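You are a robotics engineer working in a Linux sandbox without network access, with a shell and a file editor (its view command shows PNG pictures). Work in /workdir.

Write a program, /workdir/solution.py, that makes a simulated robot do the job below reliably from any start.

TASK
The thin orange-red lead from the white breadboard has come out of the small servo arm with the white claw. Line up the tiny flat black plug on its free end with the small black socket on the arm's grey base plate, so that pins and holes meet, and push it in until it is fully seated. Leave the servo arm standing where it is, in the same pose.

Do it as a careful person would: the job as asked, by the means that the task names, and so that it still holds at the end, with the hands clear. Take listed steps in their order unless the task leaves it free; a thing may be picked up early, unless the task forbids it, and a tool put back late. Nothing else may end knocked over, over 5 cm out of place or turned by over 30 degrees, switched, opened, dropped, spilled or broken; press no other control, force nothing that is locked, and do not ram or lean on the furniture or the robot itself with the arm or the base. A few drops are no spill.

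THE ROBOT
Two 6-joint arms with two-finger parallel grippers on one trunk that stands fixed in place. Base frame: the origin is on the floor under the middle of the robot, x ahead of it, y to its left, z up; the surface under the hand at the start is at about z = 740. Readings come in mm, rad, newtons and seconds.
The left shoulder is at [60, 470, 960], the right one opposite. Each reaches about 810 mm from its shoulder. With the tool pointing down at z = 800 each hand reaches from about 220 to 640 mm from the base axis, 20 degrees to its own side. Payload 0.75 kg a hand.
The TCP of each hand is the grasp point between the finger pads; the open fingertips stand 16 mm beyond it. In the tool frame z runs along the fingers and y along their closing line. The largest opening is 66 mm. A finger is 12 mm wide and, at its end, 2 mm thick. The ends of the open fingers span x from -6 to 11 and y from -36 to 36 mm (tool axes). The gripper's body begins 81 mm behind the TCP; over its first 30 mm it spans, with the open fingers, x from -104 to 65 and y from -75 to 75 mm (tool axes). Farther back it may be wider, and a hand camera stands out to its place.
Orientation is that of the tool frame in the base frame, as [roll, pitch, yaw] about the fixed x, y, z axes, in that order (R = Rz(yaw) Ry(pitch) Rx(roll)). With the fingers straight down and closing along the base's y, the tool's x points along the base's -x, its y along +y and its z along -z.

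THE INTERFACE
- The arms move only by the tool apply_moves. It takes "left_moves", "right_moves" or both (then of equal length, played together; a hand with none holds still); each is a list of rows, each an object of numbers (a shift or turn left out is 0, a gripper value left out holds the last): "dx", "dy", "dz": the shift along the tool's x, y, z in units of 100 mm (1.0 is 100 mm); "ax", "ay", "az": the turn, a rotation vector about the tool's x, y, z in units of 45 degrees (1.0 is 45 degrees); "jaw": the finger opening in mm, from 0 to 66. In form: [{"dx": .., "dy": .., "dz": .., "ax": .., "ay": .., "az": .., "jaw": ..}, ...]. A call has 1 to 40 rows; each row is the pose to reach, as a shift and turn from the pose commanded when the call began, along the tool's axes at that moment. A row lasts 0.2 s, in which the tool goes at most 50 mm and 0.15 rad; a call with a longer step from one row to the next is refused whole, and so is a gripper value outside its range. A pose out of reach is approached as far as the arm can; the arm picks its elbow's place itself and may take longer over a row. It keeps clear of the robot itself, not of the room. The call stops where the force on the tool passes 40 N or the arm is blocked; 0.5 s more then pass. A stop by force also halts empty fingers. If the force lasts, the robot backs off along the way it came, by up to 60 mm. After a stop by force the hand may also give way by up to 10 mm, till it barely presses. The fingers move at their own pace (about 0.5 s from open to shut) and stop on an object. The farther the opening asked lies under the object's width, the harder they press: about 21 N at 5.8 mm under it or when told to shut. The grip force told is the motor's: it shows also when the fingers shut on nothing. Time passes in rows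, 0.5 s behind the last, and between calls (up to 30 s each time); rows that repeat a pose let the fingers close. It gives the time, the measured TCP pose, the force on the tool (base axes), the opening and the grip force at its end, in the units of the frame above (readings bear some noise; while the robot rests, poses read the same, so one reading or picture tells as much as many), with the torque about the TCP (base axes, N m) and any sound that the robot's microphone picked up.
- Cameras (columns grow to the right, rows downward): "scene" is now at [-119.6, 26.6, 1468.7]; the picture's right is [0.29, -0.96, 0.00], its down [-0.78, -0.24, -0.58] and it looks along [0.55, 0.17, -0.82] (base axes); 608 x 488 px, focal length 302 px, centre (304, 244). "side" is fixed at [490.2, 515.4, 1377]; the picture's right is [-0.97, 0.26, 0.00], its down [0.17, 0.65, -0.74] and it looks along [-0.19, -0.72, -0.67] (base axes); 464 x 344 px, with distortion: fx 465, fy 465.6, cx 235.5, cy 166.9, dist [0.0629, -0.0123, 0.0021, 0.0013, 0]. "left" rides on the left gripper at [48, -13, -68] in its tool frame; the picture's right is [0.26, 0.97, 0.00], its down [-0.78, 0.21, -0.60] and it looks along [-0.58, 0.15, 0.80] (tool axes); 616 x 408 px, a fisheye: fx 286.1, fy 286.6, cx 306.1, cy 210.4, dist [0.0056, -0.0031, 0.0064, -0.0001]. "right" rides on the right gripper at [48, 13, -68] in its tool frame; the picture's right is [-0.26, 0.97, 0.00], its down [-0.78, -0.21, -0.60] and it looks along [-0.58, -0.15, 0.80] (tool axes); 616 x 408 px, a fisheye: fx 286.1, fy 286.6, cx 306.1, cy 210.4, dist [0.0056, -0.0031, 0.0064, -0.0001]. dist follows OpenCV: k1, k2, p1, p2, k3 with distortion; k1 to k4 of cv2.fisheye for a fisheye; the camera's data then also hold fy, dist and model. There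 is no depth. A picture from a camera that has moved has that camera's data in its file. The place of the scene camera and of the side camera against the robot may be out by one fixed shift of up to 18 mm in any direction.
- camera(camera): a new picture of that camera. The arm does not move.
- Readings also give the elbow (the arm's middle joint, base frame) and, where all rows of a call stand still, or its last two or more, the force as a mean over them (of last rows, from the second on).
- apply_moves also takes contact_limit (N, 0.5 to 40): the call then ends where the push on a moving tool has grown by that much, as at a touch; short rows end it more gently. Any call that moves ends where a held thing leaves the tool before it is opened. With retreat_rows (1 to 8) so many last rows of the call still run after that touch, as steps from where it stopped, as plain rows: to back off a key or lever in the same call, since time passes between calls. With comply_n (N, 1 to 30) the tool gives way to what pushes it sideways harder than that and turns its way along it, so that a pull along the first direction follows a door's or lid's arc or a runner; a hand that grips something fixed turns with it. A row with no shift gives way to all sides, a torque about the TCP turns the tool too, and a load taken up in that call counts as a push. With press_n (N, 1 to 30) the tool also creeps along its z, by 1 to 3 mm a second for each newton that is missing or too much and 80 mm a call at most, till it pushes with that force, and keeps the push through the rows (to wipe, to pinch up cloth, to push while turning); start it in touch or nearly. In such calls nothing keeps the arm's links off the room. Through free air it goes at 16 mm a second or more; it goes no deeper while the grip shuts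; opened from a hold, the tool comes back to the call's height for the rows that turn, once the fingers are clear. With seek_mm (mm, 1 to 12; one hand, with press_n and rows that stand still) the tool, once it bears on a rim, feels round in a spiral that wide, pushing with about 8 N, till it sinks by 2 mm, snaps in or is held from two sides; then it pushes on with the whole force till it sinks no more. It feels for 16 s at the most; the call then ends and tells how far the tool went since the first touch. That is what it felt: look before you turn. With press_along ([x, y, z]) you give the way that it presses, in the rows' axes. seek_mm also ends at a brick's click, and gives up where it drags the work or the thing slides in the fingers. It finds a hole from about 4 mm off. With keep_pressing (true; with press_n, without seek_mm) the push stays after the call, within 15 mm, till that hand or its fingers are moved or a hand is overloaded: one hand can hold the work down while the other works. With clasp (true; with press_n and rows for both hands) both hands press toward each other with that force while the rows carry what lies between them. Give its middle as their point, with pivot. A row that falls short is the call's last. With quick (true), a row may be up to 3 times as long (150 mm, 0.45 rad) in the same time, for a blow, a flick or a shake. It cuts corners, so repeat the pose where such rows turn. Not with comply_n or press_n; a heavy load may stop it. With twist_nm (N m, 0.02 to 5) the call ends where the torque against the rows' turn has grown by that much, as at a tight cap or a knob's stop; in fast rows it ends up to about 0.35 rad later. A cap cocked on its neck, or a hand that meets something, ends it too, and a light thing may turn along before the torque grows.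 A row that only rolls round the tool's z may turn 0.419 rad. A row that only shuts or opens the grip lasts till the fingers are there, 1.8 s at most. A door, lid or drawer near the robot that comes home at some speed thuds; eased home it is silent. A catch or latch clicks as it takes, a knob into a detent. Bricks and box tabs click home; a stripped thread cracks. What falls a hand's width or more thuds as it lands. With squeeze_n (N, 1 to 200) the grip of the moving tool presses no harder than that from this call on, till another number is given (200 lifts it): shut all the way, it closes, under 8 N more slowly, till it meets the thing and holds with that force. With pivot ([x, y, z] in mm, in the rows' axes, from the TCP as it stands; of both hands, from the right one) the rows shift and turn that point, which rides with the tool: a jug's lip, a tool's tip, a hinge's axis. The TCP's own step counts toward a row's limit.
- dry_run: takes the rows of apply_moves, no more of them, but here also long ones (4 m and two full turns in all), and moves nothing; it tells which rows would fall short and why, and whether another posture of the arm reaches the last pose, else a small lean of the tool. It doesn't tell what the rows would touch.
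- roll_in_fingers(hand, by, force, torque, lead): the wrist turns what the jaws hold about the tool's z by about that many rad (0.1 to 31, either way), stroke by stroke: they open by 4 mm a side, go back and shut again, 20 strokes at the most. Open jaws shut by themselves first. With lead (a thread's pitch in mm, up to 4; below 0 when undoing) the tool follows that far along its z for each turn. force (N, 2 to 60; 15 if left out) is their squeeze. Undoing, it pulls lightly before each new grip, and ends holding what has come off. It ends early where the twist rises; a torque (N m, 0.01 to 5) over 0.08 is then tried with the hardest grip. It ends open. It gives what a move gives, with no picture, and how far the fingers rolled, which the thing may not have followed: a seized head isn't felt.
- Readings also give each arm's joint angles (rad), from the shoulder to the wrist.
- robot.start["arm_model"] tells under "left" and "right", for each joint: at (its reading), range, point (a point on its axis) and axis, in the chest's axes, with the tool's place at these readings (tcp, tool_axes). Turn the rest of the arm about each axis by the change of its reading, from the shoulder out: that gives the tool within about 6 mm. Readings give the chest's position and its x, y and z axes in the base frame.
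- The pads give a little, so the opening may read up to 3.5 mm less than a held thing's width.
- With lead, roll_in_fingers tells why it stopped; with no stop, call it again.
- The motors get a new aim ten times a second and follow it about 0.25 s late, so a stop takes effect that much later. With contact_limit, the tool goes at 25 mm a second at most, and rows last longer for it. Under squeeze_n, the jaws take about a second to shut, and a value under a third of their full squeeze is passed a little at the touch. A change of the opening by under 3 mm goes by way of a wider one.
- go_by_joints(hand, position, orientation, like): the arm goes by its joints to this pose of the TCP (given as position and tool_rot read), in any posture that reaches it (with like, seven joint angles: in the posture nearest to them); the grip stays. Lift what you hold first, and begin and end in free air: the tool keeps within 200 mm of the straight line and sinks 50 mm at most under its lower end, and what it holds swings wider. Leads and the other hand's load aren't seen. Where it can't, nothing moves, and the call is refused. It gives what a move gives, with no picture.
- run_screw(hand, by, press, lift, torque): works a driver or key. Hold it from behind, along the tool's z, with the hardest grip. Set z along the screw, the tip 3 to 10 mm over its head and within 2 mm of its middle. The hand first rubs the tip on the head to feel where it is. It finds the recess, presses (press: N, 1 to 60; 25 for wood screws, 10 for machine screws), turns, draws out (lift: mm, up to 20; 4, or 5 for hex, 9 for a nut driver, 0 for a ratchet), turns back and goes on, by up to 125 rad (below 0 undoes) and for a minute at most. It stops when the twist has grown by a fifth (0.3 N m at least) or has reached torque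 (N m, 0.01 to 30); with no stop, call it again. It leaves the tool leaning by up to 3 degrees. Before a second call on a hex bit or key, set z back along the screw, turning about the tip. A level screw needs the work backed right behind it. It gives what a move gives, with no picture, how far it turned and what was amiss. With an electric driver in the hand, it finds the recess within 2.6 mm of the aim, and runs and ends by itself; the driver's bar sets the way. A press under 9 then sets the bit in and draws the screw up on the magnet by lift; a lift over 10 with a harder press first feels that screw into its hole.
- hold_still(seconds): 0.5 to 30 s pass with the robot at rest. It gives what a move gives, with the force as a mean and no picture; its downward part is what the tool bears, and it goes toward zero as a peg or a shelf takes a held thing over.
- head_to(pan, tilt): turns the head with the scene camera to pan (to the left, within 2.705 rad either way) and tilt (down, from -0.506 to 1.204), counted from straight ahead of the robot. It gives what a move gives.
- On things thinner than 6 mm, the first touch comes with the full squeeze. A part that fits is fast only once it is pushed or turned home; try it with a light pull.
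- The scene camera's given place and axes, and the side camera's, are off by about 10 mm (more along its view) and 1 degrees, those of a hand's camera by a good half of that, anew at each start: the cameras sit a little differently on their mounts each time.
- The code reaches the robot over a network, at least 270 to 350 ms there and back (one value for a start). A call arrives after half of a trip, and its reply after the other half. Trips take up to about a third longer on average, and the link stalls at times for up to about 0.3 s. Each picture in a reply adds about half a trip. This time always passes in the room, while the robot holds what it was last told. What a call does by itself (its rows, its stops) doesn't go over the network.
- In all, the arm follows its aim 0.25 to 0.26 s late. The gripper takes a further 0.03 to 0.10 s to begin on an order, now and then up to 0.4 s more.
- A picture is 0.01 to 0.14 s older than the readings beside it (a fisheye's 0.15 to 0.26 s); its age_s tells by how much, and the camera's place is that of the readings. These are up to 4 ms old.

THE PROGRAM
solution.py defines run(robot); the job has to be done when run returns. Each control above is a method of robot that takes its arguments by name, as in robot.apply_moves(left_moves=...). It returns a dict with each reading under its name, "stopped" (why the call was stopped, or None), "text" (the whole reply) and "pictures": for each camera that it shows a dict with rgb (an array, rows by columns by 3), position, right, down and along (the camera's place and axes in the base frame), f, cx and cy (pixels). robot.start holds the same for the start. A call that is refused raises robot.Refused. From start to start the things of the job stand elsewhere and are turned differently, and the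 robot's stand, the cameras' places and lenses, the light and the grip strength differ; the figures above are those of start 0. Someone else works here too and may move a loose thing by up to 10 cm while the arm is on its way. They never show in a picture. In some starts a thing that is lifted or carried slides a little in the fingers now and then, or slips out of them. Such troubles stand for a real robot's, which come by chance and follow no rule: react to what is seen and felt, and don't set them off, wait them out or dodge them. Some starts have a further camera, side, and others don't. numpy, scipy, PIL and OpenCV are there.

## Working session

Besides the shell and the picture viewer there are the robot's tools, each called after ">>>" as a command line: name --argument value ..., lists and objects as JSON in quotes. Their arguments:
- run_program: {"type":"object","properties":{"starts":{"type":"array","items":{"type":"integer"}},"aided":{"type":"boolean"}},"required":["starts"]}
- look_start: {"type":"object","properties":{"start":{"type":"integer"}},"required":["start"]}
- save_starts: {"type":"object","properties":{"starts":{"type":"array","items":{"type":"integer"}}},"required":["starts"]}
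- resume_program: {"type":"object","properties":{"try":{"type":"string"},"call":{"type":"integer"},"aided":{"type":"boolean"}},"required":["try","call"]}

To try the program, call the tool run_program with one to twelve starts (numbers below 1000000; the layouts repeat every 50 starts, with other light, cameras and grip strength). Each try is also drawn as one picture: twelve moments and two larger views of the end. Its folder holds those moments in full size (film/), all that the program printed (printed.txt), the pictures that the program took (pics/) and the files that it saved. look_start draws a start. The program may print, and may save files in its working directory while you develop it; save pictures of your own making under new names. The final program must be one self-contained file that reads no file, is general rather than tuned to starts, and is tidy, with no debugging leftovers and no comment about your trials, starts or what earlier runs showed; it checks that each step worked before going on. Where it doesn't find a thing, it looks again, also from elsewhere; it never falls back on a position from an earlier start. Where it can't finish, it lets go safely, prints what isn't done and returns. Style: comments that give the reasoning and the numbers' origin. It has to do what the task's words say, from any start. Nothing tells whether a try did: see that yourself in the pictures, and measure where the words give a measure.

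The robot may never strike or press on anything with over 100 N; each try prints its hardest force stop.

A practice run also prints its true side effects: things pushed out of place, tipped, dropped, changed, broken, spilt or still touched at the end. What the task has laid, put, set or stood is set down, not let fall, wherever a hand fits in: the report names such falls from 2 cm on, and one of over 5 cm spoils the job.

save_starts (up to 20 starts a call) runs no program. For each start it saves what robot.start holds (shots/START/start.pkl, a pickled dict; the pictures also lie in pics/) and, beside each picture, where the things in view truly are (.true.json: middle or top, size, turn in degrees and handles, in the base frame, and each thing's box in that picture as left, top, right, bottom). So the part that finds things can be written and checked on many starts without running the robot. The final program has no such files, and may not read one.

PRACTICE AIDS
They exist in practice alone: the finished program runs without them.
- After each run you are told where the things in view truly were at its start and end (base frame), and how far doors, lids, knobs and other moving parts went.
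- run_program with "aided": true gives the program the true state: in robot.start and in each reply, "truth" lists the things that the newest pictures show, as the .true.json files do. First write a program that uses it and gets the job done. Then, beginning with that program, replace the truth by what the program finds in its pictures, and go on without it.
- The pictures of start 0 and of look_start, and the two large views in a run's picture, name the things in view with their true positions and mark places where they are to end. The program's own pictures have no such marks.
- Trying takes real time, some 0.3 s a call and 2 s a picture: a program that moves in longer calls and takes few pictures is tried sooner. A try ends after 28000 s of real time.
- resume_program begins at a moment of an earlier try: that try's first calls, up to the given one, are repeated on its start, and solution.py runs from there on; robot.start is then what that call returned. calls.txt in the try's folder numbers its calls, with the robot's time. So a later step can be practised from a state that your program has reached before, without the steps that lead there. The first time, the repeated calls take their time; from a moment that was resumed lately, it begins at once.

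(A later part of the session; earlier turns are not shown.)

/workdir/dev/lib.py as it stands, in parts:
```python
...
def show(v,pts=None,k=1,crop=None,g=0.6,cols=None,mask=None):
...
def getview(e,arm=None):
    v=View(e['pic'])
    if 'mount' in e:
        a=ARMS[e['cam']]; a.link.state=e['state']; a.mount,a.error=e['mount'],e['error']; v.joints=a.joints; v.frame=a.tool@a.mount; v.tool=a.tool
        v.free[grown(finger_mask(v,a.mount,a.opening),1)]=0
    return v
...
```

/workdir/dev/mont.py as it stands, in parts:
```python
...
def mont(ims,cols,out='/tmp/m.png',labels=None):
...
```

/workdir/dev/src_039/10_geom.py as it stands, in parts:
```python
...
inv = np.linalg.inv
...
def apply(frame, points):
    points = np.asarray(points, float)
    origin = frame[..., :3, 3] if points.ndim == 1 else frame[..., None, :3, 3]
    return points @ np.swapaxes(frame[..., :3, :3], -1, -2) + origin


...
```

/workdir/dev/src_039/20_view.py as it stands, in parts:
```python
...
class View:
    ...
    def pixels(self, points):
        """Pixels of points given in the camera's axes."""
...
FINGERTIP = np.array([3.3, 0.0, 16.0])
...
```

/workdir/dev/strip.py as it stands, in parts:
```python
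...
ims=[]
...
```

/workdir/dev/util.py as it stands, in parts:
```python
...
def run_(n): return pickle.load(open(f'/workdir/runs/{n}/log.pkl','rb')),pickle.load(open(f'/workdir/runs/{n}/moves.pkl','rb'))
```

```bash
cd /workdir/runs; ls | tail -12; cat 040_start107/printed.txt; cat 040_start107/detail.txt | grep -v '^[0-9]* ins' | head -60
```

```text
038_start106
038_start115
038_start60
038_start63
038_start67
039_start67
040_start100
040_start103
040_start107
040_start112
040_start117
040_start63
stored s.pkl 31
[41] [496.6 177.5 746.3] yaw -158 tilt 1 45 grip none
lead 1.0 1.0
dragged 7.15 left [ 18.7 -84.1] -0.0
[74] [515.   89.1 746.2] yaw -141 tilt 1 46 grip none
  [86] ['stopped in row 10 (left hand): the force on the tool passed its limit at 40 N (the readings are from after the stop); the commanded pose is now the measured one']
[87] the left hand did not get there: stopped in row 10 (left hand): the force on the tool passed its limit at 40 N (the readings are from after the stop); the commanded pose is now the measured one @play<_logged<follow<carry
[109] [549.  -20.9 747.4] yaw -82 tilt 9 46 grip none
lead 0.9 1.0
dragged 6.42 left [18.4 21.3] -0.0
[142] [570.5   1.  746.2] yaw -76 tilt 2 46 grip none
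[142] neither hand can get at the plug or its lead @attempt<run<run<<module>
[149] [570.3   1.  746.1] yaw -76 tilt 2 46 grip none
[149] neither hand can get at the plug or its lead @attempt<run<run<<module>
[156] [570.3   1.1 746.2] yaw -77 tilt 2 46 grip none
lead 1.0 1.0
dragged 8.75 right [ 23.4 -29.7] 0.0
[190] [593.8 -19.1 746.4] yaw -72 tilt 4 46 grip none
[190] neither hand can get at the plug or its lead @attempt<run<run<<module>
[197] [594.  -18.5 746.7] yaw -73 tilt 4 46 grip none
[197] neither hand can get at the plug or its lead @attempt<run<run<<module>
[204] [594.1 -19.4 747. ] yaw -72 tilt 4 46 grip none
[204] neither hand can get at the plug or its lead @attempt<run<run<<module>
[211] [593.3 -19.4 747.5] yaw -72 tilt 5 46 grip none
[211] neither hand can get at the plug or its lead @attempt<run<run<<module>
[218] [594.2 -19.6 747. ] yaw -72 tilt 4 16 grip none
lead 0.0 0.0
[233] the lead has not come along @drag<new<attempt<run
Not done: the plug is not in its socket.
END 245 551.9 TRUE [632.0, -19.0, 746.0] inrig [ -93.1 -177.     6. ] yaw -62.0 tilt 0
41 arch -6.615392063668151 [496.6 177.5 746.3] yaw -158 tilt 1 TRUE [501.0, 182.0, 746.0] inrig [ 142.3 -130.9    6. ] yaw -157.0 tilt 0
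44 moved 0.0 441
56 lead 1.0 1.0
56 dragged 7.1454172895699575 left [ 18.74 -84.14] -0.0
67 moved 0.0 441
74 arch -6.475578505231408 [515.   89.1 746.2] yaw -141 tilt 1 TRUE [520.0, 94.0, 746.0] inrig [  53.6 -115.5    6. ] yaw -141.0 tilt 0
77 moved 0.0 441
98 moved 0.0 441
109 arch -6.821870401136351 [549.  -20.9 747.4] yaw -82 tilt 9 TRUE [555.0, -18.0, 746.0] inrig [ -63.3 -106.     6. ] yaw -84.0 tilt 5
112 moved 0.0 441
124 lead 0.9 1.0
124 dragged 6.421055843433715 left [18.43 21.27] -0.0
135 moved 0.0 441
142 arch -6.311011422940021 [570.5   1.  746.2] yaw -76 tilt 2 TRUE [576.0, 6.0, 746.0] inrig [ -48.9 -134.5    6. ] yaw -76.0 tilt 3
143 moved 0.0 441
149 arch -6.410185465034042 [570.3   1.  746.1] yaw -76 tilt 2 TRUE [576.0, 6.0, 746.0] inrig [ -48.9 -134.5    6. ] yaw -76.0 tilt 3
150 moved 0.0 441
156 arch -6.528317557819804 [570.3   1.1 746.2] yaw -77 tilt 2 TRUE [576.0, 6.0, 746.0] inrig [ -48.9 -134.5    6. ] yaw -76.0 tilt 3
160 moved 0.0 441
172 lead 1.0 1.0
172 dragged 8.74678035368719 right [ 23.39 -29.71] 0.0
183 moved 0.0 441
190 arch -7.04721154503539 [593.8 -19.1 746.4] yaw -72 tilt 4 TRUE [600.0, -16.0, 746.0] inrig [ -78.3 -148.5    6. ] yaw -72.0 tilt 4
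191 moved 0.0 441
197 arch -6.345084106301312 [594.  -18.5 746.7] yaw -73 tilt 4 TRUE [600.0, -16.0, 746.0] inrig [ -78.3 -148.5    6. ] yaw -72.0 tilt 4
198 moved 0.0 441
204 arch -6.909518015731914 [594.1 -19.4 747. ] yaw -72 tilt 4 TRUE [600.0, -16.0, 746.0] inrig [ -78.3 -148.5    6. ] yaw -72.0 tilt 4
205 moved 0.0 441
211 arch -6.472202198448815 [593.3 -19.4 747.5] yaw -72 tilt 5 TRUE [600.0, -16.0, 746.0] inrig [ -78.3 -148.5    6. ] yaw -72.0 tilt 4
212 moved 0.0 441
218 arch -5.917743769354689 [594.2 -19.6 747. ] yaw -72 tilt 4 TRUE [600.0, -16.0, 746.0] inrig [ -78.3 -148.5    6. ] yaw -72.0 tilt 4
221 moved 0.0 441
233 lead 0.0 0.0
```

```bash
cd /workdir/runs; cat 040_start117/printed.txt; cat 040_start117/detail.txt | head -60; echo; cat 040_start100/printed.txt; cat 040_start100/detail.txt | cut -c1-200
```

```text
stored s.pkl 32
[43] [347.8 -24.9 745.2] yaw -38 tilt 22 46 grip 3.6 right w3 lean -10 open 17
  [70] ['heard: snap']
snapped at step 3
  [75] ['heard: pop']
[82] the plug came out again when it was let go @attempt<run<run<<module>
[90] [ 480.6 -131.   757.4] yaw -74 tilt 17 46 grip 3.1 right w3 lean -21 open 22
  [118] ['heard: snap']
snapped at step 4
END 134 252.9 TRUE [502.0, -89.0, 762.0] inrig [-51.8  20.6  22. ] yaw -154.0 tilt 0
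43 arch -5.9397938160755075 [347.8 -24.9 745.2] yaw -38 tilt 22 TRUE [347.0, -22.0, 746.0] inrig [  44.5 -117.4    6. ] yaw -37.0 tilt 21
46 moved 0.0 545
47 approach [-0.41 -0.53 -1.14] [-0.34  0.47  0.34] 0.9824561403508771
49 approach [-0.13 -0.19 -1.35] [-1.1   0.9   0.29] 0.9821428571428571
51 approach [-0.63 -0.39 -0.94] [-0.85  0.31  0.19] 0.9824561403508771
60 held 2.2 [ 1.61 -0.14  0.27] [ 0.4   0.18 -0.06] 0.9523809523809523
60 held [341.7 -23.9 760. ] yaw -10 tilt 23 TRUE [341.0, -21.0, 763.0] inrig [  49.1 -121.5   23. ] yaw -5.0 tilt 23
61 moved 0.0 545
61 seat 1.5064278592035416 [0. 0. 0. 0. 0. 0.]
63 held 2.2 [-0.01 -0.03 -0.19] [0.02 1.13 0.1 ] 0.9523809523809523
63 held [515.3 -76.2 785.6] yaw -133 tilt 4 TRUE [515.0, -70.0, 787.0] inrig [-72.5  12.3  47. ] yaw -132.0 tilt 5
63 seat 1.6185560060866115 [0. 0. 0. 0. 0. 0.]
66 socket [ 0.76  0.1  -1.14] [ 0.06 -0.43  0.11] 0.672514619883041
66 hover [-58.2  20.6  29.7] yaw -0 tilt 0 TRUE [507.0, -85.0, 771.0] inrig [-57.8  20.8  31. ] yaw -149.0 tilt 1
67 ins 0 [-0.2   0.86  8.25  0.14 -0.11 -0.2 ] [26.3, 23.6, -6.2] 2.2
68 ins 1 [-1.45  0.49  7.92  0.02  0.23 -0.2 ] [12.8, 11.2, 1.2] 2.2
69 ins 2 [ 1.27  0.65 -0.19  0.03  0.06 -0.11] [8.1, 6.8, 3.7] 2.2
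70 ins 3 [ 1.01  0.63 -0.3   0.15  0.07 -0.11] [-21.8, -20.5, 1.3] 2.2
70 snapped at step 3
83 moved 0.0 545
90 arch -3.476758109877346 [ 480.6 -131.   757.4] yaw -74 tilt 17 TRUE [481.0, -125.0, 757.0] inrig [-14.5  40.9  17. ] yaw -75.0 tilt 18
93 moved 0.0 545
94 approach [-0.23  0.34  1.34] [ 0.4  -0.3   0.62] 0.9833333333333333
96 approach [-0.21  0.3   1.23] [0.02 0.12 1.16] 0.9818181818181818
98 approach [-0.47 -0.07  2.03] [-0.03  0.23  1.44] 0.9821428571428571
107 held 2.2 [2.42 0.06 1.99] [ 0.55 -5.76  0.53] 0.95
107 held [ 482.6 -140.   773.2] yaw -106 tilt 34 TRUE [484.0, -134.0, 771.0] inrig [-12.3  50.1  31. ] yaw -96.0 tilt 34
108 moved 0.0 545
108 seat 0.4839348799341913 [ 0.  0.  0.  0.  0. -6.]
110 held 2.2 [0.09 0.05 0.45] [-0.3   1.55  0.  ] 0.9
110 held [ 489.1 -124.3  772.7] yaw -121 tilt 23 TRUE [490.0, -119.0, 771.0] inrig [-25.3  40.6  31. ] yaw -117.0 tilt 25
110 seat 0.5015002466522737 [ 0.  0.  0.  0.  0. -6.]
113 socket [-0.2  -0.3   0.01] [-0.3  -0.33  0.17] 0.6571428571428571
113 hover [-54.8  20.4  28.8] yaw -6 tilt 0 TRUE [504.0, -87.0, 767.0] inrig [-54.2  20.9  27. ] yaw -154.0 tilt 5
114 ins 0 [-0.05 -0.13  9.75  0.13  0.3  -0.04] [25.4, 13.6, -8.9] 2.2
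115 ins 1 [ 0.68 -0.43  6.59 -0.15  0.02 -0.12] [-22.9, -11.4, 5.8] 2.2
116 ins 2 [ 0.91 -0.42  4.7  -0.15 -0.11 -0.12] [-20.2, -9.8, 5.3] 2.2
117 ins 3 [ 0.02 -0.02  2.24  0.02 -0.01  0.09] [-23.4, -11.6, 6.1] 2.2
118 ins 4 [-0.47 -0.24  1.86 -0.28  0.12 -0.02] [20.6, 9.2, -2.3] 2.2
118 snapped at step 4
133 cyan 177.10309181085435

stored s.pkl 31
[41] [518.5  95.6 745.1] yaw 14 tilt 2 44 grip 8.2 left w3 lean -10 open 25
lead 0.6 0.53
dragged 4.86 left [-109.1  130.2] 0.0
[74] [411.3 228.4 745.5] yaw 17 tilt 2 22 grip 2.7 left w3 lean -32 open 11
  [142] ['heard: snap']
snapped at step 46
END 158 275.8 TRUE [470.0, -2.0, 762.0] inrig [-52.4  21.   22. ] yaw -156.0 tilt 0
41 arch -6.468669824857921 [518.5  95.6 745.1] yaw 14 tilt 2 TRUE [517.0, 95.0, 746.0] inrig [-140.5  -41.     6. ] yaw 15.0 tilt 1
44 moved 0.0 591
56 lead 0.6 0.5342691540718079
56 dragged 4.859035016908764 left [-109.15  130.2 ] 0.0
67 moved 0.0 591
74 arch -6.51771907042937 [411.3 228.4 745.5] yaw 17 tilt 2 TRUE [409.0, 227.0, 746.0] inrig [-110.  -208.8    6. ] yaw 18.0 tilt 3
77 moved 0.0 591
78 approach [-0.06 -0.02 -0.47] [-0.31 -0.8   0.2 ] 0.9803921568627451
80 approach [-0.28 -0.22 -0.8 ] [-1.4  -1.03  0.09] 0.9787234042553191
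82 approach [-0.09 -0.49  0.6 ] [-0.32 -0.8  -0.26] 0.9622641509433962
91 held 2.1 [ 2.45 -0.03  1.19] [-0.06 13.03 -0.19] 0.95
91 held [413.  219.9 762.9] yaw 18 tilt 13 TRUE [411.0, 218.0, 764.0] inrig [-107.4 -200.    24. ] yaw 17.0 tilt 4
92 moved 0.0 591
92 seat 1.3864025518006828 [ 0.  0.  0.  0.  0. -6.]
95 held 2.1 [ 0.4   0.09 -0.76] [0.22 0.09 0.29] 0.7142857142857143
95 held [472.2  22.2 784.9] yaw -158 tilt 9 TRUE [470.0, 22.0, 785.0] inrig [-64.   0.  45.] yaw -158.0 tilt 19
95 seat 1.5221494180848247 [ 0.  0.  0.  0.  0. -6.]
98 socket [ 0.42 -0.79  0.23] [ 0.47 -0.31  0.13] 0.7551020408163265
98 hover [-57.5  20.5  30.9] yaw -6 tilt 1 TRUE [473.0, 3.0, 771.0] inrig [-57.4  18.1  31. ] yaw -156.0 tilt 16
99 ins 0 [-0.09 -0.76  8.18 -0.29 -0.24 -0.02] [17.4, -17.5, -6.7] 2.1
100 ins 1 [-0.32 -0.91  6.6  -0.05  0.12 -0.04] [4.1, -2.5, 4.7] 2.1
101 ins 2 [-0.26  1.14  5.06  0.01  0.02 -0.07] [-16.5, 16.5, 2.3] 2.1
102 ins 3 [-0.21  0.78  4.57  0.01  0.02  0.04] [13.0, -12.7, -2.9] 2.1
103 ins 4 [-0.13 -0.13  2.58  0.01  0.01  0.02] [1.1, -0.1, 4.5] 2.1
104 ins 5 [-0.61  0.91  1.67  0.26  0.23  0.13] [3.8, -1.9, 3.9] 2.1
105 ins 6 [ 0.09  0.55  0.89  0.14 -0.1   0.15] [-10.6, 9.6, 3.3] 2.1
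106 ins 7 [ 0.01  0.34  0.57  0.01  0.06 -0.19] [-7.0, 6.7, 5.1] 2.1
107 ins 8 [-0.32  0.15  0.2   0.01  0.17 -0.16] [-1.1, 1.3, 10.8] 2.1
108 ins 9 [-0.22  0.39 -0.06  0.19  0.17 -0.06] [13.1, -13.8, 10.8] 2.1
109 ins 10 [ 0.16 -0.71  0.17  4.71  0.31  0.05] [15.5, -15.3, -2.4] 2.1
110 ins 11 [ 0.36 -1.18 -0.01  9.69  0.34 -0.12] [14.2, -12.3, -1.7] 2.1
111 ins 12 [ 0.79 -1.89 -0.45 14.84  0.28 -0.35] [13.1, -12.2, -3.1] 2.1
112 ins 13 [ 0.96 -0.88 -0.19  7.14  0.02 -0.05] [-12.5, 12.6, 9.7] 2.1
113 ins 14 [ 0.17  0.52  0.29  0.42  0.22 -0.06] [-12.9, 12.8, 7.6] 2.1
114 ins 15 [ 0.37  0.85  0.83 -4.79  0.11 -0.07] [-13.4, 14.9, 7.4] 2.1
115 ins 18 [ 0.32  0.87  0.7  -6.68  0.04 -0.02] [-15.4, 16.3, 8.8] 2.1
116 ins 19 [ 0.01  0.4   0.55 -0.16  0.12 -0.16] [16.3, -16.2, -1.7] 2.1
117 ins 20 [ 0.51 -1.99  1.18 -0.16  0.11 -0.18] [16.5, -17.2, -8.7] 2.1
118 ins 21 [ 0.63 -3.8   1.08 -0.16 -0.11  0.02] [13.3, -14.0, -6.6] 2.1
119 ins 22 [ 0.27 -3.6   1.51 -0.05 -0.   -0.07] [-9.1, 8.1, 4.9] 2.1
120 ins 23 [ 0.17 -3.32  1.02  0.01 -0.   -0.02] [-10.3, 11.2, 5.2] 2.1
121 ins 24 [-0.75 -1.63  0.9   0.01  0.    0.  ] [-15.4, 16.0, 4.6] 2.1
122 ins 25 [-0.91 -0.91  0.09  0.31  0.22  0.05] [13.9, -11.8, 10.9] 2.1
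123 ins 26 [-0.79 -1.25 -0.01  0.41  0.16 -0.09] [-1.7, 2.0, 9.4] 2.1
124 ins 27 [-0.26 -3.3   0.23  4.93  0.19  0.09] [14.0, -15.4, -2.9] 2.1
125 ins 28 [-0.04 -3.66 -0.13  9.63  0.24 -0.12] [12.9, -13.8, -2.6] 2.1
126 ins 29 [ 0.28 -3.7  -0.37 14.62  0.21 -0.17] [11.9, -11.7, -2.0] 2.1
127 ins 30 [ 0.11 -3.58  0.03  7.14 -0.08  0.12] [-12.1, 12.4, 9.2] 2.1
128 ins 31 [-0.14 -1.63  0.43  0.43  0.26  0.05] [-13.7, 12.8, 8.2] 2.1
129 ins 32 [-0.88 -1.15  0.63 -4.55  0.26  0.05] [-13.7, 13.9, 7.8] 2.1
130 ins 33 [-0.93 -0.5   1.04 -9.37  0.21 -0.01] [-15.1, 15.8, 8.2] 2.1
131 ins 35 [-0.83 -1.12  1.11 -6.96  0.14  0.13] [18.7, -19.9, -1.5] 2.1
132 ins 36 [-0.71 -2.52  0.72 -0.06  0.21 -0.27] [14.9, -17.3, -1.9] 2.1
133 ins 37 [-0.89  1.22  1.65 -0.16  0.13 -0.03] [-15.3, 15.6, 3.0] 2.1
134 ins 38 [-0.67  3.43  1.61 -0.1   0.02 -0.05] [-16.6, 16.8, 2.6] 2.1
135 ins 39 [ 0.04  3.41  1.04  0.12 -0.09 -0.05] [13.3, -14.7, -6.5] 2.1
136 ins 40 [-0.11  3.17  0.68  0.19  0.02  0.09] [10.6, -11.6, -1.0] 2.1
137 ins 41 [-0.28  3.12  0.6   0.14  0.13  0.12] [-2.2, 1.1, 5.5] 2.1
138 ins 42 [-0.73  2.91  0.38  0.23  0.07 -0.19] [-1.6, 1.5, 8.4] 2.1
139 ins 43 [ 0.09  2.    0.41 -0.11 -0.09 -0.11] [-4.0, 3.0, 9.5] 2.1
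140 ins 44 [0.21 1.89 0.52 4.71 0.21 0.04] [15.6, -15.6, -2.4] 2.1
141 ins 45 [ 0.35  0.98  0.02  9.63  0.24 -0.26] [13.1, -13.9, -2.5] 2.1
142 ins 46 [-0.26  1.2  -0.14 14.74  0.45 -0.26] [13.8, -11.7, -3.4] 2.1
142 snapped at step 46
157 cyan 204.8855622896145
```

```bash
cd /workdir/dev; cat src/20_view.py src/40_plug.py; cat strip.py; cat util.py
```

```text
# ---------------------------------------------------------------- pictures

class View:
    """One picture with its lens; frame is the camera's pose in the base frame."""

    def __init__(self, picture):
        self.rgb = np.asarray(picture["rgb"], np.float32)
        self.grey = self.rgb.mean(axis=2)
        self.focal = np.array([picture["f"], picture.get("fy", picture["f"])])
        self.centre = np.array([picture["cx"], picture["cy"]])
        self.fisheye = picture.get("model") == "fisheye"
        self.dist = np.asarray(picture.get("dist", np.zeros(4)), float)
        axes = np.stack([picture[k] for k in ("right", "down", "along")], axis=1)
        self.frame = pose(picture["position"], Rotation.from_matrix(axes).as_matrix())
        rows, cols = np.indices(self.grey.shape)
        self.free = np.ones(self.grey.shape, np.uint8)
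        if self.fisheye:
            # The image circle ends 314 px from the centre.
            self.free[np.hypot(cols - self.centre[0], rows - self.centre[1]) > 305] = 0
        # The bench is the bright thing that fills most of each picture.
        lit = self.grey >= np.percentile(self.grey[self.free > 0], 60)
        self.bench = np.median(self.rgb[lit], axis=0)

    def orange(self):
        """0 to 1: how surely a pixel shows something thin and orange, whatever the colour cast."""
        red, green, blue = np.moveaxis(cv2.GaussianBlur(self.rgb, (0, 0), 0.7) / self.bench, 2, 0)
        warmth = (red - 0.4 * green - 0.6 * blue) / (red + 0.15)
        ridge = cv2.morphologyEx(np.maximum(warmth, 0), cv2.MORPH_TOPHAT, np.ones((15, 15)))
        return np.clip((ridge - 0.06) / 0.2, 0, 1) * self.free

    def black(self):
        """0 to 1: how surely a pixel shows something small and black; shadows are paler."""
        around = cv2.morphologyEx(cv2.blur(self.grey, (3, 3)), cv2.MORPH_CLOSE, np.ones((51, 51)))
        dark = np.clip((0.65 - self.grey / (around + 1)) / 0.25, 0, 1)
        return dark * (1 - self.orange) * self.free

    def _stretch(self, angle):
        return np.polyval(np.r_[self.dist[3::-1], 1.0], angle * angle)

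    def pixels(self, points):
        """Pixels of points given in the camera's axes."""
        xy = points[..., :2]
        if self.fisheye:
            r = np.linalg.norm(xy, axis=-1) + 1e-9
            angle = np.arctan2(r, points[..., 2])
            scale = angle * self._stretch(np.minimum(angle, 1.3)) / r
        else:
            scale = 1 / np.maximum(points[..., 2], 1.0)
        return xy * scale[..., None] * self.focal + self.centre

    def rays(self, pixels):
        """Unit rays, in the camera's axes."""
        xy = (np.asarray(pixels, float) - self.centre) / self.focal
        if not self.fisheye:
            return unit(np.concatenate([xy, np.ones_like(xy[..., :1])], axis=-1))
        bent = angle = np.linalg.norm(xy, axis=-1, keepdims=True) + 1e-9
        for _ in range(4):
            angle = bent / self._stretch(np.minimum(angle, 1.3))
        return np.concatenate([xy / bent * np.sin(angle), np.cos(angle)], axis=-1)

    def project(self, points):
        return self.pixels(apply(inv(self.frame), points))

    def on_level(self, pixels, z):
        rays = self.rays(pixels) @ self.frame[:3, :3].T
        reach = (z - self.frame[2, 3]) / np.minimum(rays[..., 2:], -1e-3)
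        return self.frame[:3, 3] + reach * rays

    def silhouette(self, frame, solids):
        mask = np.zeros(self.grey.shape, np.uint8)
        for box in solids:
            corners = self.project(apply(frame, list(itertools.product(*box.T))))
            cv2.fillConvexPoly(mask, cv2.convexHull(np.round(8 * corners).astype(np.int32)), 1, shift=3)
        return mask > 0

    def sees(self, pixels):
        return sample(self.free, pixels, order=0, mode="constant") > 0

    def edges(self, pixels, normals, reach):
        """Offset along each normal to the best dark-to-bright step, and its slope."""
        steps = np.arange(-reach - 2, reach + 2.01, 0.5)
        line = pixels[:, None] + steps[None, :, None] * normals[:, None]
        side = (normals[:, ::-1] * [1, -1])[:, None]
        profile = sum(sample(self.grey, line + k * side) for k in (-0.7, 0, 0.7)) / 3
        slope = 2 * gaussian_filter1d(profile, 1.6, axis=1, order=1, mode="nearest")
        near = np.exp(-0.5 * (steps / (1.2 * reach)) ** 2)
        best = np.argmax((slope * near)[:, 4:-4], axis=1) + 4
        left, top, right = (slope[np.arange(len(pixels)), best + k] for k in (-1, 0, 1))
        vertex = 0.5 * (left - right) / np.minimum(left - 2 * top + right, -1e-6)
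        return steps[best] + 0.5 * np.clip(vertex, -1.5, 1.5), top


def sample(image, pixels, order=1, mode="nearest"):
    return map_coordinates(image, [pixels[..., 1], pixels[..., 0]], order=order, mode=mode)


def grown(mask, by):
    return cv2.dilate(mask.astype(np.uint8), cv2.getStructuringElement(cv2.MORPH_ELLIPSE, (2 * by + 1,) * 2)) > 0


def box_outline(box, eye, spacing):
    """Points on the outline of a box seen from eye, and directions that run round it."""
    points, tangents = [], []
    facing = np.array([eye < box[0], eye > box[1]])
    for a in range(3):
        b, c = (a + 1) % 3, (a + 2) % 3
        count = max(int((box[1, a] - box[0, a]) / spacing), 1)
        for i, j in itertools.product((0, 1), repeat=2):
            if facing[i, b] == facing[j, c]:
                continue
            edge = np.empty((count, 3))
            edge[:, a] = np.linspace(box[0, a], box[1, a], count + 2)[1:-1]
            edge[:, b], edge[:, c] = box[i, b], box[j, c]
            along = np.eye(3)[a]
            along *= np.sign(np.cross(edge[0] - eye, along) @ (edge[0] - box.mean(axis=0)))
            points.append(edge)
            tangents.append(np.tile(along, (count, 1)))
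    return np.vstack(points), np.vstack(tangents)


def outline_pixels(view, in_camera, points, tangents):
    """Pixels of outline points and their outward normals."""
    pixels = view.pixels(apply(in_camera, points))
    along = unit(view.pixels(apply(in_camera, points + 0.1 * tangents)) - pixels)
    return pixels, along[:, ::-1] * [-1, 1]


def best_slide(view, in_camera, outline, reach=9):
    """The shift across the line of sight that lays most of a small outline on edges.

    Searching all shifts at once keeps the edge of a shadow from catching one side of it.
    """
    points, tangents = outline(in_camera)
    if not len(points):
        return np.zeros(3)
    pixels, normals = outline_pixels(view, in_camera, points, tangents)
    slides = np.stack(combinations(*[np.arange(-reach, reach + 1.0)] * 2), axis=1)
    outer, inner = (sample(view.grey, pixels + slides[:, None] + side * normals) + 5 for side in (1.5, -1.5))
    slide = slides[np.argmax(np.clip(np.log(outer / inner), 0, 0.4).mean(axis=1))]
    middle = in_camera[:3, 3]
    return view.rays(view.pixels(middle) + slide) * length(middle) - middle


def fit_outlines(sights, spread, reaches, start=None):
    """Finds the parameters that lay dark outlines on the edges in the pictures.

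    A sight is (view, place, outline): place(parameters) gives the thing's pose in the
    camera and outline(that pose) its outline. spread is each parameter's prior deviation
    from zero, and reaches are the search widths in px, round by round. Returns the
    parameters, their covariance and the share of the outline that lies on an edge.
    """
    spread = np.asarray(spread, float)
    x = np.zeros(len(spread)) if start is None else np.array(start, float)
    for reach in reaches:
        normal, pull, on_edge = np.diag(spread ** -2.0), -x / spread ** 2, [np.zeros(1)]
        noise = max(0.4, reach / 5)
        for view, place, outline in sights:
            points, tangents = outline(place(x))
            if not len(points):
                continue
            pixels, normals = outline_pixels(view, place(x), points, tangents)
            offset, slope = view.edges(pixels, normals, reach)
            moved = np.stack([apply(place(x + step), points) for step in 1e-4 * np.eye(len(x))])
            jacobian = ((view.pixels(moved) - pixels) * normals).sum(axis=2).T / 1e-4
            # Grain gives slopes of up to 4 grey levels a pixel; outliers fade out.
            weight = np.clip((slope - 4) / 10, 0, 1) / (1 + (offset / (2 * noise)) ** 2) ** 2
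            normal += jacobian.T @ (jacobian * weight[:, None]) / noise ** 2
            pull += jacobian.T @ (weight * offset) / noise ** 2
            on_edge.append((slope > 6) & (np.abs(offset) < 1.0))
        x = x + np.linalg.solve(normal, pull)
    return x, np.linalg.inv(normal), np.concatenate(on_edge).mean()


# ---------------------------------------------------------------- the fingers
# Triangulated from hand pictures at several openings, in tool axes, for the finger on
# the +y side with the jaws shut. Its inner face leans back by 6 degrees.

FINGER_EDGES = [([5.9, -0.1, 16.0], [0.3, -0.1, 16.0], 8),
                ([-2.76, 0.24, 12.73], [-25.64, 6.61, -50.0], 16),
                ([15.45, 17.73, -20.0], [8.58, 3.14, 14.0], 12)]
FINGER_BLADE = np.array([[8.2, 0, 16], [-1.6, 0, 16], [8.2, 2.3, 16], [-1.6, 2.3, 16],
                         [-32.3, 8.5, -68], [-32.3, 30, -68], [19.7, 5.8, -42], [19.7, 27, -42]])
FINGER_ROOT = np.array([[x, y, z] for y in (6.0, 34.0) for x, z in
                        ((19, -40), (26, -44), (30, -50), (31, -58), (24, -75), (-32, -75))])
FINGERTIP = np.array([3.3, 0.0, 16.0])


def nominal_mount(hand):
    """The hand camera in the tool frame, as the robot's description gives it."""
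    side = 1 if hand == "right" else -1
    along, right = np.array([-0.577, -0.153 * side, 0.802]), np.array([-0.256 * side, 0.967, 0])
    axes = np.stack([right, np.cross(along, right), along], axis=1)
    return pose([47.6, 12.6 * side, -67.7], Rotation.from_matrix(axes).as_matrix())


def finger_outline(opening):
    points, tangents = [], []
    for side, (a, b, count) in itertools.product((-1, 1), FINGER_EDGES):
        points.append((np.linspace(a, b, count) + [0, opening / 2, 0]) * [1, side, 1])
        tangents.append(np.tile(unit(np.subtract(b, a)) * [side, 1, side], (count, 1)))
    return np.vstack(points), np.vstack(tangents)


def finger_mask(view, mount, opening):
    mask = np.zeros(view.grey.shape, np.uint8)
    for side, part in itertools.product((-1, 1), (FINGER_BLADE, FINGER_ROOT)):
        corners = apply(inv(mount), (part + [0, opening / 2, 0]) * [1, side, 1])
        for trio in itertools.combinations(corners, 3):
            rim = np.vstack([np.linspace(trio[k - 1], trio[k], 8) for k in range(3)])
            cv2.fillPoly(mask, [np.round(8 * view.pixels(rim)).astype(np.int32)], 1, shift=3)
    return mask


def fit_mount(hand, shots):
    """The camera's true place in the tool frame from (view, opening) pairs, and the fit's share."""
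    nominal = nominal_mount(hand)
    shifts = np.array(list(itertools.product(range(-10, 11, 2), range(-10, 11, 2),
                                             range(-24, 25, 4))), float)
    score = np.zeros(len(shifts))
    sights = []
    for view, opening in shots:
        outline = finger_outline(opening)
        _, normals = outline_pixels(view, inv(nominal), *outline)
        pixels = view.pixels(apply(inv(nominal), outline[0]) - shifts[:, None])
        bright = (view.grey > 0.45 * np.percentile(view.grey, 85)).astype(np.float32)
        bright = cv2.GaussianBlur(bright, (0, 0), 3)
        score += (sample(bright, pixels + 5 * normals) - sample(bright, pixels - 5 * normals)).mean(axis=1)
        sights.append((view, lambda x: inv(nominal @ from_twist(x)), lambda _, o=outline: o))
    x, _, share = fit_outlines(sights, [4, 4, 8, 0.007, 0.007, 0.007], (12, 8, 5, 3, 2, 2),
                               np.r_[shifts[np.argmax(score)], 0, 0, 0])
    return nominal @ from_twist(x), share


# ---------------------------------------------------------------- the plug and its lead
# A block of 3 x 12 x 12 mm. Its axes: z toward the lead, x out of the flat face that
# bears a band of gold contacts near the foot.

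PLUG = np.array([[-1.5, -6.0, -6.0], [1.5, 6.0, 6.0]])
PLUG_SKIN = box_skin(PLUG, 2.0)
LEAD_HEIGHT = 45.0  # the lead arches about 30 mm high from a standing plug
LEAD_STEP = 4.0


def sphere(count):
    """Evenly spread unit vectors."""
    z, round_ = np.linspace(-1, 1, count), 2.39996 * np.arange(count)
    return np.c_[np.sqrt(1 - z * z) * np.cos(round_), np.sqrt(1 - z * z) * np.sin(round_), z]


def plug_outline(view):
    covered = grown(view.orange > 0.5, 2)

    def outline(in_camera):
        points, tangents = box_outline(PLUG, inv(in_camera)[:3, 3], 0.8)
        pixels, normals = outline_pixels(view, in_camera, points, tangents)
        keep = view.sees(pixels) & view.sees(pixels + 2.5 * normals) & ~sample(covered, pixels, order=0)
        return points[keep], tangents[keep]
    return outline


def plug_spots(view):
    """Middles of lone black spots of the plug's size, and how surely a lead runs up to each."""
    black = (view.black > 0.5).astype(np.uint8)
    joined = cv2.morphologyEx(black, cv2.MORPH_OPEN, np.ones((2, 2)))
    joined = cv2.morphologyEx(joined, cv2.MORPH_CLOSE, np.ones((7, 7)))  # the lead may cross it
    _, labels, stats, middles = cv2.connectedComponentsWithStats(joined * view.free)
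    scale = length(view.on_level(middles, TABLE) - view.frame[:3, 3]) / view.focal[0]
    area, span = stats[:, 4] * scale ** 2, stats[:, 2:4].max(axis=1) * scale
    spots = np.flatnonzero((area > 20) & (area < 500) & (span > 7) & (span < 36) & (scale < 4))
    wire, weights = view.orange * ~grown(black, 1), []
    for k in spots:
        (x, y), r = middles[k].astype(int), int(25 / scale[k])
        patch = np.s_[max(y - r, 0):y + r + 1, max(x - r, 0):x + r + 1]
        lead = wire[patch].sum() * scale[k] ** 2
        clutter = black[patch][~grown(labels[patch] == k, 2)].sum() * scale[k] ** 2
        weights.append((0.3 + 0.7 * min(lead / 20, 1)) / (1 + clutter / 100))
    return middles[spots], np.array(weights)


def plug_places(views):
    """Points that look like the plug in two views or more, the likeliest first."""
    spots = [(k, view.frame[:3, 3], view.frame[:3, :3] @ ray)
             for k, view in enumerate(views) for ray in view.rays(plug_spots(view)[0])]
    found = []
    for (i, a, u), (j, b, v) in itertools.combinations(spots, 2):
        if i == j or u @ v > 0.985:
            continue
        s, t = np.linalg.lstsq(np.c_[u, -v], b - a, rcond=None)[0]
        point = (a + s * u + b + t * v) / 2
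        if min(s, t) > 60 and length(a + s * u - point) < 3 and point[2] > TABLE - 8:
            votes = np.zeros(len(views))
            for k, eye, ray in spots:
                votes[k] = max(votes[k], 1 - length(np.cross(point - eye, ray)) / 10)
            found.append((votes.sum(), point))
    places = []
    for _, point in sorted(found, key=lambda entry: -entry[0]):
        if all(length(point - place) > 15 for place in places):
            places.append(point)
    return places


def fit_plug(views, near):
    """The plug's pose from close views, and the share of its outline that fits.

    The last view counts as exact; the others' frames are shifted to agree with it.
    """
    ups = sphere(300)
    ups = pointing_down(np.arctan2(ups[:, 1], ups[:, 0]), np.arccos(-ups[:, 2]))
    guesses = pose(near, (ups[:, None] @ about(Z, np.radians(np.arange(0, 180, 12)))).reshape(-1, 3, 3))
    body = apply(guesses, np.stack(combinations([0], [-5.3, 0, 5.3], [-5.3, 0, 5.3]), axis=1))
    stub = apply(guesses, [[0, 0, 8], [0, 0, 10], [0, 0, 12]])
    score = 0
    for view in views:
        solid, wire = (cv2.GaussianBlur(part, (0, 0), 1.5) for part in (np.maximum(view.black, 0.6 * view.orange), view.orange))
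        on_body, on_stub = view.project(body), view.project(stub)
        score = score + np.max([sample(solid, on_body + slide).mean(axis=1) + 0.3 * sample(wire, on_stub + slide).mean(axis=1)
                                for slide in itertools.product(range(-4, 5, 2), repeat=2)], axis=0)
    outlines = [plug_outline(view) for view in views]
    spread = [3, 3, 3, 0.3, 0.3, 0.3] + [0.8] * 3 * (len(views) - 1) + [0.05] * 3

    def placed(guess, k):
        return lambda x: inv(shifted(views[k].frame, x[6 + 3 * k:9 + 3 * k])) @ guess @ from_twist(x)

    fits = []
    for _ in range(5):
        guess = guesses[np.argmax(score)]
        sights = [(view, placed(guess, k), outlines[k]) for k, view in enumerate(views)]
        x = np.zeros(len(spread))
        for reaches in ((5, 4, 3, 2), (3, 2, 2)):
            x[6:] -= np.concatenate([view.frame[:3, :3] @ best_slide(view, place(x), outline) for view, place, outline in sights])
            x, _, share = fit_outlines(sights, spread, reaches, x)
        fits.append((share + score.max() / len(views), share, guess @ from_twist(x), x[6:].reshape(-1, 3)))
        score[(guesses[:, :3, 2] @ guess[:3, 2] > 0.93) & (np.abs(guesses[:, :3, 0] @ guess[:3, 0]) > 0.93)] = 0
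    _, share, plug, shifts = max(fits, key=lambda fit: fit[0])
    rise = [0, 0, max(TABLE - 1 - apply(plug, PLUG_SKIN)[:, 2].min(), 0)]  # it cannot be sunk in the bench
    plug = shifted(plug, rise)
    for view, shift in zip(views, shifts + rise):
        view.frame = shifted(view.frame, shift)
    # The outline is the same in eight ways; the gold and the lead tell them apart.
    sides = plug @ pose(axes=about(Z, np.arange(8) // 4 * np.pi) @ about(X, np.arange(8) * np.pi / 2))
    return max(sides, key=lambda side: sum(gold_shown(view, side) for view in views) + trace_lead(views, side, 6)[1] / 4), share


def facing(view, plug):
    """The cosine of the angle at which the view meets the plug's gold side."""
    return unit(apply(inv(plug), view.frame[:3, 3]))[0]


def gold_shown(view, plug):
    """About 1 where the view shows the contacts in their place, below 0 where it should and does not."""
    pixels = view.project(apply(plug, np.stack(combinations([1.5], np.arange(-4, 5), [-3, -2, -1, 2, 3, 4]), axis=1)))
    red, green, blue = (sample(view.rgb[..., k], pixels) / view.bench[k] for k in range(3))
    # This is about 0.1 for the contacts, and nothing for the orange lead that may cross them.
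    band, rest = np.clip((2 * green - red - blue) / (green + 0.1), 0, 0.2).reshape(-1, 2, 3).mean(axis=(0, 2))
    return np.clip(4 * facing(view, plug) - 1, 0, 1) * (band - rest - 0.025) / 0.07


def trace_lead(views, plug, steps=45):
    """Points along the lead from the plug on, as far as all views agree on it, and their score."""
    wires = [np.minimum(1.3 * cv2.GaussianBlur(np.minimum(2 * view.orange, 1), (0, 0), 1.5), 1) for view in views]
    fan = sphere(600)
    paths, scores = apply(plug, [[[0, 0, 6 - LEAD_STEP], [0, 0, 6]]]), np.zeros(1)
    for _ in range(steps):
        straight = unit(paths[:, -1] - paths[:, -2]) @ fan.T
        old, way = np.nonzero(straight > 0.75)
        points = paths[old, -1] + LEAD_STEP * fan[way]
        pixels = [view.project(points) for view in views]
        seen = np.sum([view.sees(at) for view, at in zip(views, pixels)], axis=0)
        support = np.sum([sample(wire, at, mode="constant") for wire, at in zip(wires, pixels)], axis=0) / np.maximum(seen, 2)
        total = scores[old] + support - 2 * (1 - straight[old, way])
        best = np.argsort(-total)
        best = best[(support[best] > 0.73) & (points[best, 2] > TABLE - 3) & (points[best, 2] < TABLE + LEAD_HEIGHT + 10)]
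        # The best path into each cubic millimetre goes on, unless it has doubled back on itself.
        best = best[np.sort(np.unique(np.round(points[best]), axis=0, return_index=True)[1])[:80]]
        best = best[length(paths[old[best], :-1] - points[best, None]).min(axis=1) > 6]
        if not len(best):
            break
        paths, scores = np.concatenate([paths[old[best]], points[best, None]], axis=1), total[best]
    return paths[0, 1:], scores[0]


def lead_through(views, point, reach=45):
    """The lead that passes through a point, from one end of what the views show to the other."""
    def onward(start, way, steps):
        axes = pointing_down(bearing(way), np.arccos(-unit(way)[2]))
        return trace_lead(views, pose(start, axes) @ pose([0, 0, -6]), steps)

    half, _ = max((onward(point, way, 6) for way in sphere(14)), key=lambda trace: trace[1])
    if len(half) < 3:
        return half
    return np.vstack([onward(point, point - half[2], reach)[0][:0:-1], onward(point, half[2] - point, reach)[0]])


def is_lead_end(views, plug, lead):
    """Whether the lead ends at this plug; a dark wire that crosses under it looks like one seen edge on."""
    if len(lead) < 9 or max(abs(facing(view, plug)) for view in views) < 0.38:
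        return False
    return length(lead_through(views, lead[5], 15)[:, None] - lead).min(axis=1).max() < 32
from lib import *
# strip.py run:n0-n1 ... : hand pictures round the fingertips, and the plug's true course
ims=[]
for a in sys.argv[1:]:
    name,r=a.split(':'); n0,n1=map(int,r.split('-')); L,M=run_(name)
    for e in L:
        if e['cam']!='scene' and n0<=e['n']<=n1 and e['tag']!='view_of':
            v=getview(e); p=e['truth']['servo lead rig plug']; c=v.pixels(apply(inv(e['mount']),FINGERTIP)).astype(int)
            im=show(v,k=1.25,crop=(c[0]-100,c[1]-100,c[0]+100,c[1]+70),g=0.7); cv2.putText(im,f"{name[-3:]} {e['n']} {e['tag']} y{p['yaw']:.0f} t{p['tilt']}",(2,12),0,0.45,(255,0,0),1); ims.append(im)
    last=None
    for m in M:
        if n0<=m['n']<=n1:
            p=m['truth']['servo lead rig plug']; s=f"w{m['w']:.0f} {np.array(p['centre'],int).tolist()} {p['yaw']:.0f} {p['tilt']}"
            if s!=last: print(m['n'],m['tag'][0],s,end='; ')
            last=s
    print()
if ims: mont(ims,5,'/tmp/a.png')
import sys; sys.path.insert(0,'/workdir/dev')
import pickle,glob,json,numpy as np,cv2
from mont import mont
from scipy.spatial.transform import Rotation as Rot
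np.set_printoptions(precision=2,suppress=True,linewidth=180)
def load(n):
    return pickle.load(open(glob.glob(f'/workdir/runs/{n:03d}_*')[0]+'/log.pkl','rb'))
def gam(im,g=0.55): return (255*(im/255.)**g).astype(np.uint8)
def bgr(e): return np.ascontiguousarray(e['pic']['rgb'][:,:,::-1])
def truth(s):
    T={}
    for f in glob.glob(f'/workdir/shots/{s}/pics/*.true.json'):
        for t in json.load(open(f))['things']: T[t['name']]=t
    return T
def shot(s): return pickle.load(open(f'/workdir/shots/{s}/start.pkl','rb'))
def grid(im,x0,y0,x1,y1,k,step=20):
    o=cv2.resize(im[y0:y1,x0:x1],None,fx=k,fy=k,interpolation=cv2.INTER_CUBIC)
    for x in range((x0+step-1)//step*step,x1,step):
        X=int((x-x0+.5)*k); cv2.putText(o,str(x),(X-12,10),0,0.35,(255,0,0),1)
        for y in range((y0+step-1)//step*step,y1,step):
            Y=int((y-y0+.5)*k); cv2.drawMarker(o,(X,Y),(255,255,0),0,5,1); cv2.putText(o,str(y),(0,Y+3),0,0.35,(255,0,0),1)
    return o
K=dict(f=286.1,fy=286.6,cx=306.1,cy=210.4,dist=[0.0056,-0.0031,0.0064,-0.0001])
def fproj(P,K=K):
    P=np.asarray(P,float); r=np.hypot(P[...,0],P[...,1])+1e-12; t=np.arctan2(r,P[...,2]); k=K['dist']; t2=t*t
    d=t*(1+t2*(k[0]+t2*(k[1]+t2*(k[2]+t2*k[3]))))/r
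    return np.stack([K['f']*d*P[...,0]+K['cx'],K['fy']*d*P[...,1]+K['cy']],-1)
def fray(uv,K=K):
    uv=np.asarray(uv,float); x=(uv[...,0]-K['cx'])/K['f']; y=(uv[...,1]-K['cy'])/K['fy']; d=np.hypot(x,y)+1e-12; t=d.copy(); k=K['dist']
    for _ in range(6): t2=t*t; t=d/(1+t2*(k[0]+t2*(k[1]+t2*(k[2]+t2*k[3]))))
    return np.stack([x/d*np.sin(t),y/d*np.sin(t),np.cos(t)],-1)
def campose(p):
    R=np.stack([p['right'],p['down'],p['along']],1); return np.array(p['position'],float),Rot.from_matrix(R).as_matrix()
def Rz(a): return Rot.from_euler('z',a).as_matrix()
def Ex(w): return Rot.from_rotvec(w).as_matrix()
def Lg(R): return Rot.from_matrix(R).as_rotvec()
def run_(n): return pickle.load(open(f'/workdir/runs/{n}/log.pkl','rb')),pickle.load(open(f'/workdir/runs/{n}/moves.pkl','rb'))
```

```bash
cd /workdir/dev; cat > t.py <<'E'
from lib import *
L,M=run_('040_start100'); ims=[]
for e in L:
    if e['cam']!='scene' and 78<=e['n']<=98:
        v=getview(e); p=e['truth']['servo lead rig plug']; c=v.pixels(apply(inv(e['mount']),FINGERTIP)).astype(int)
        im=show(v,k=3.5,crop=(c[0]-60,c[1]-60,c[0]+60,c[1]+50),g=0.6); cv2.putText(im,f"{e['n']} {e['tag']} y{p['yaw']:.0f} t{p['tilt']}",(2,12),0,0.45,(255,0,0),1); ims.append(im)
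mont(ims,3,'/tmp/a.png')
E
python t.py; python strip.py 040_start100:82-99 2>&1 | head; python t.py
```

```text
83 c w12 [409, 227, 746] 18 3; 84 c w12 [409, 227, 746] 17 3; 85 c w12 [408, 228, 746] 17 6; 86 c w12 [408, 228, 746] 16 9; 87 c w12 [408, 228, 747] 16 11; 88 c w12 [408, 229, 747] 16 13; 89 g w2 [409, 229, 747] 17 5; 90 f w2 [411, 218, 764] 17 4; 94 f w2 [470, 23, 785] -158 19; 96 f w2 [473, 4, 772] -156 16; 97 c w2 [473, 3, 771] -156 16; 99 c w2 [468, 0, 771] -156 15; 
```

View /tmp/a.png

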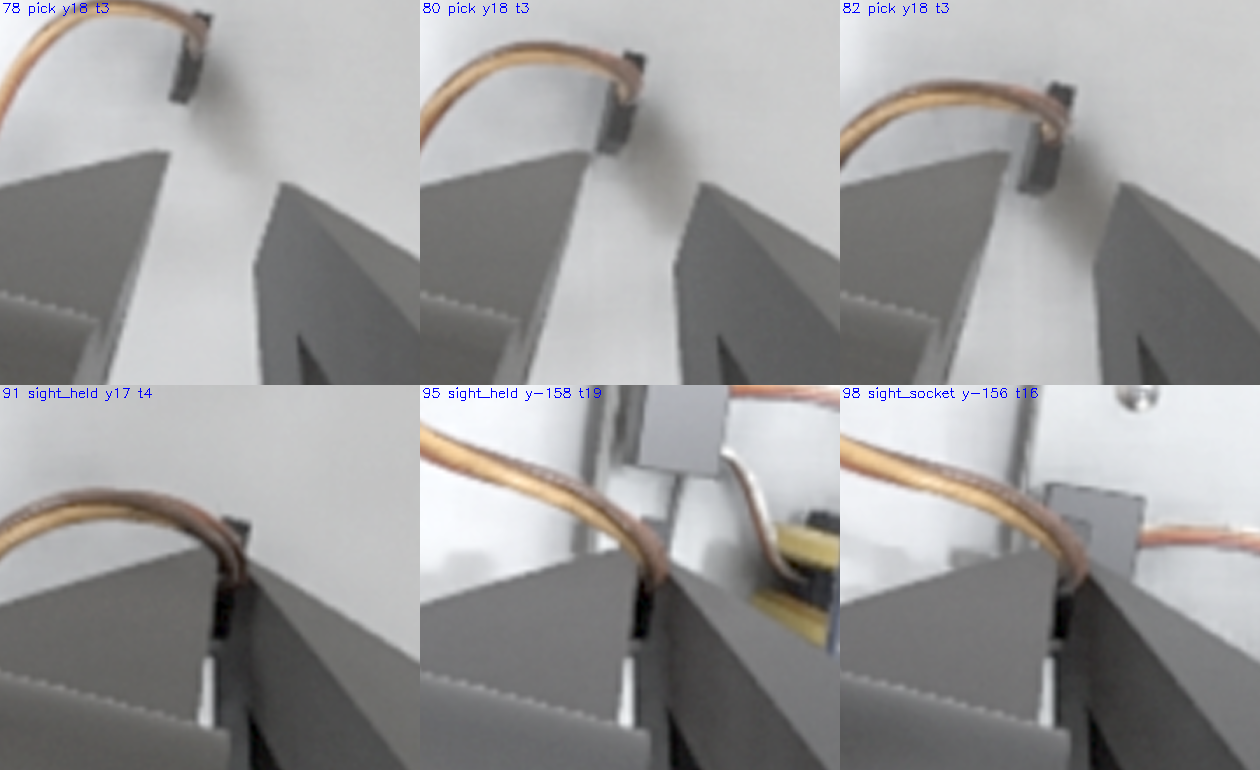

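```bash
cd /workdir/runs; python - <<'E'
import glob,re,numpy as np
for f in sorted(glob.glob('03[0-9]*/detail.txt')+glob.glob('04*/detail.txt')):
    L=open(f).read().split('\n'); out=[]
    for a,b in zip(L,L[1:]):
        m=re.match(r'(\d+) held ([\d.]+) \[(.*?)\] \[(.*?)\] ([\d.]+)',a); n=re.match(r'\d+ held \[.*tilt (\d+) TRUE .* tilt (\d+)',b)
        if m and n and float(m[2])<5:
            r=[float(x) for x in m[4].split()]; out.append(f"{m[1]}:p{r[1]:.0f} s{float(m[5]):.2f} {n[1]}/{n[2]}")
        n=re.match(r'\d+ hover .*tilt (\d+) TRUE .* tilt (\d+)',a)
        if n and out and not out[-1].startswith('H'): out.append(f'H{n[2]}')
        n=re.match(r'\d+ snapped at step (\d+)',a)
        if n and out: out.append('S'+n[1])
    if out: print(f[:12],' | '.join(out))
E
```

```text
033_start50/ 103:p-2 s0.95 5/4 | 135:p-3 s0.96 6/4 | 167:p-0 s0.90 16/15 | 170:p-1 s0.69 13/10 | H4 | S1
033_start53/ 83:p-1 s0.96 3/2 | 86:p-2 s0.96 16/18 | H3 | S6
033_start57/ 171:p0 s0.94 30/29 | 174:p-0 s0.89 8/11 | H6 | S8
033_start62/ 82:p-0 s0.89 30/28 | 86:p0 s0.90 14/19 | H7 | S8
033_start65/ 111:p1 s0.94 19/18 | 143:p14 s0.95 17/21 | 176:p-2 s0.95 19/18 | 179:p-1 s0.94 1/4 | H2 | S7
036_start55/ 120:p-1 s0.92 18/17 | 152:p-0 s0.75 16/15 | 184:p-2 s0.93 22/20 | 188:p0 s0.81 7/11 | H4 | S4
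036_start60/ 151:p-1 s0.83 15/90 | 154:p-0 s0.86 9/91 | H91 | 209:p0 s0.50 8/77 | H77 | 264:p-1 s0.67 8/78 | H78
036_start61/ 56:p-2 s0.96 15/16 | 59:p-1 s0.96 4/4 | H1 | S6
036_start66/ 60:p0 s0.96 14/14 | 93:p-4 s0.97 18/18 | 97:p-0 s0.97 26/25 | H1 | S6
036_start67/ 65:p-3 s0.89 37/37 | 130:p4 s0.97 41/41 | 166:p1 s0.89 44/43
036_start69/ 175:p-1 s0.96 4/5 | 179:p-1 s0.96 4/5 | H2 | S8
038_start106 62:p-0 s0.96 2/1 | 65:p0 s0.96 22/22 | H1 | S5
038_start115 88:p-0 s0.87 18/20 | 91:p1 s0.93 4/6 | H2 | S4
038_start67/ 64:p-1 s0.94 22/21 | 67:p-1 s0.95 4/5 | H0 | S7
040_start100 91:p13 s0.95 13/4 | 95:p0 s0.71 9/19 | H16 | S46
040_start103 94:p0 s0.90 4/4 | 97:p-1 s0.80 10/10 | H3 | S5
040_start112 90:p-1 s0.92 29/27 | 93:p1 s0.86 11/18 | H9 | S8
040_start117 60:p0 s0.95 23/23 | 63:p1 s0.95 4/5 | H1 | S3 | 107:p-6 s0.95 34/34 | 110:p2 s0.90 23/25 | H5 | S4
040_start63/ 59:p-5 s0.95 19/20 | 63:p-1 s0.95 3/3 | H1 | S5
```

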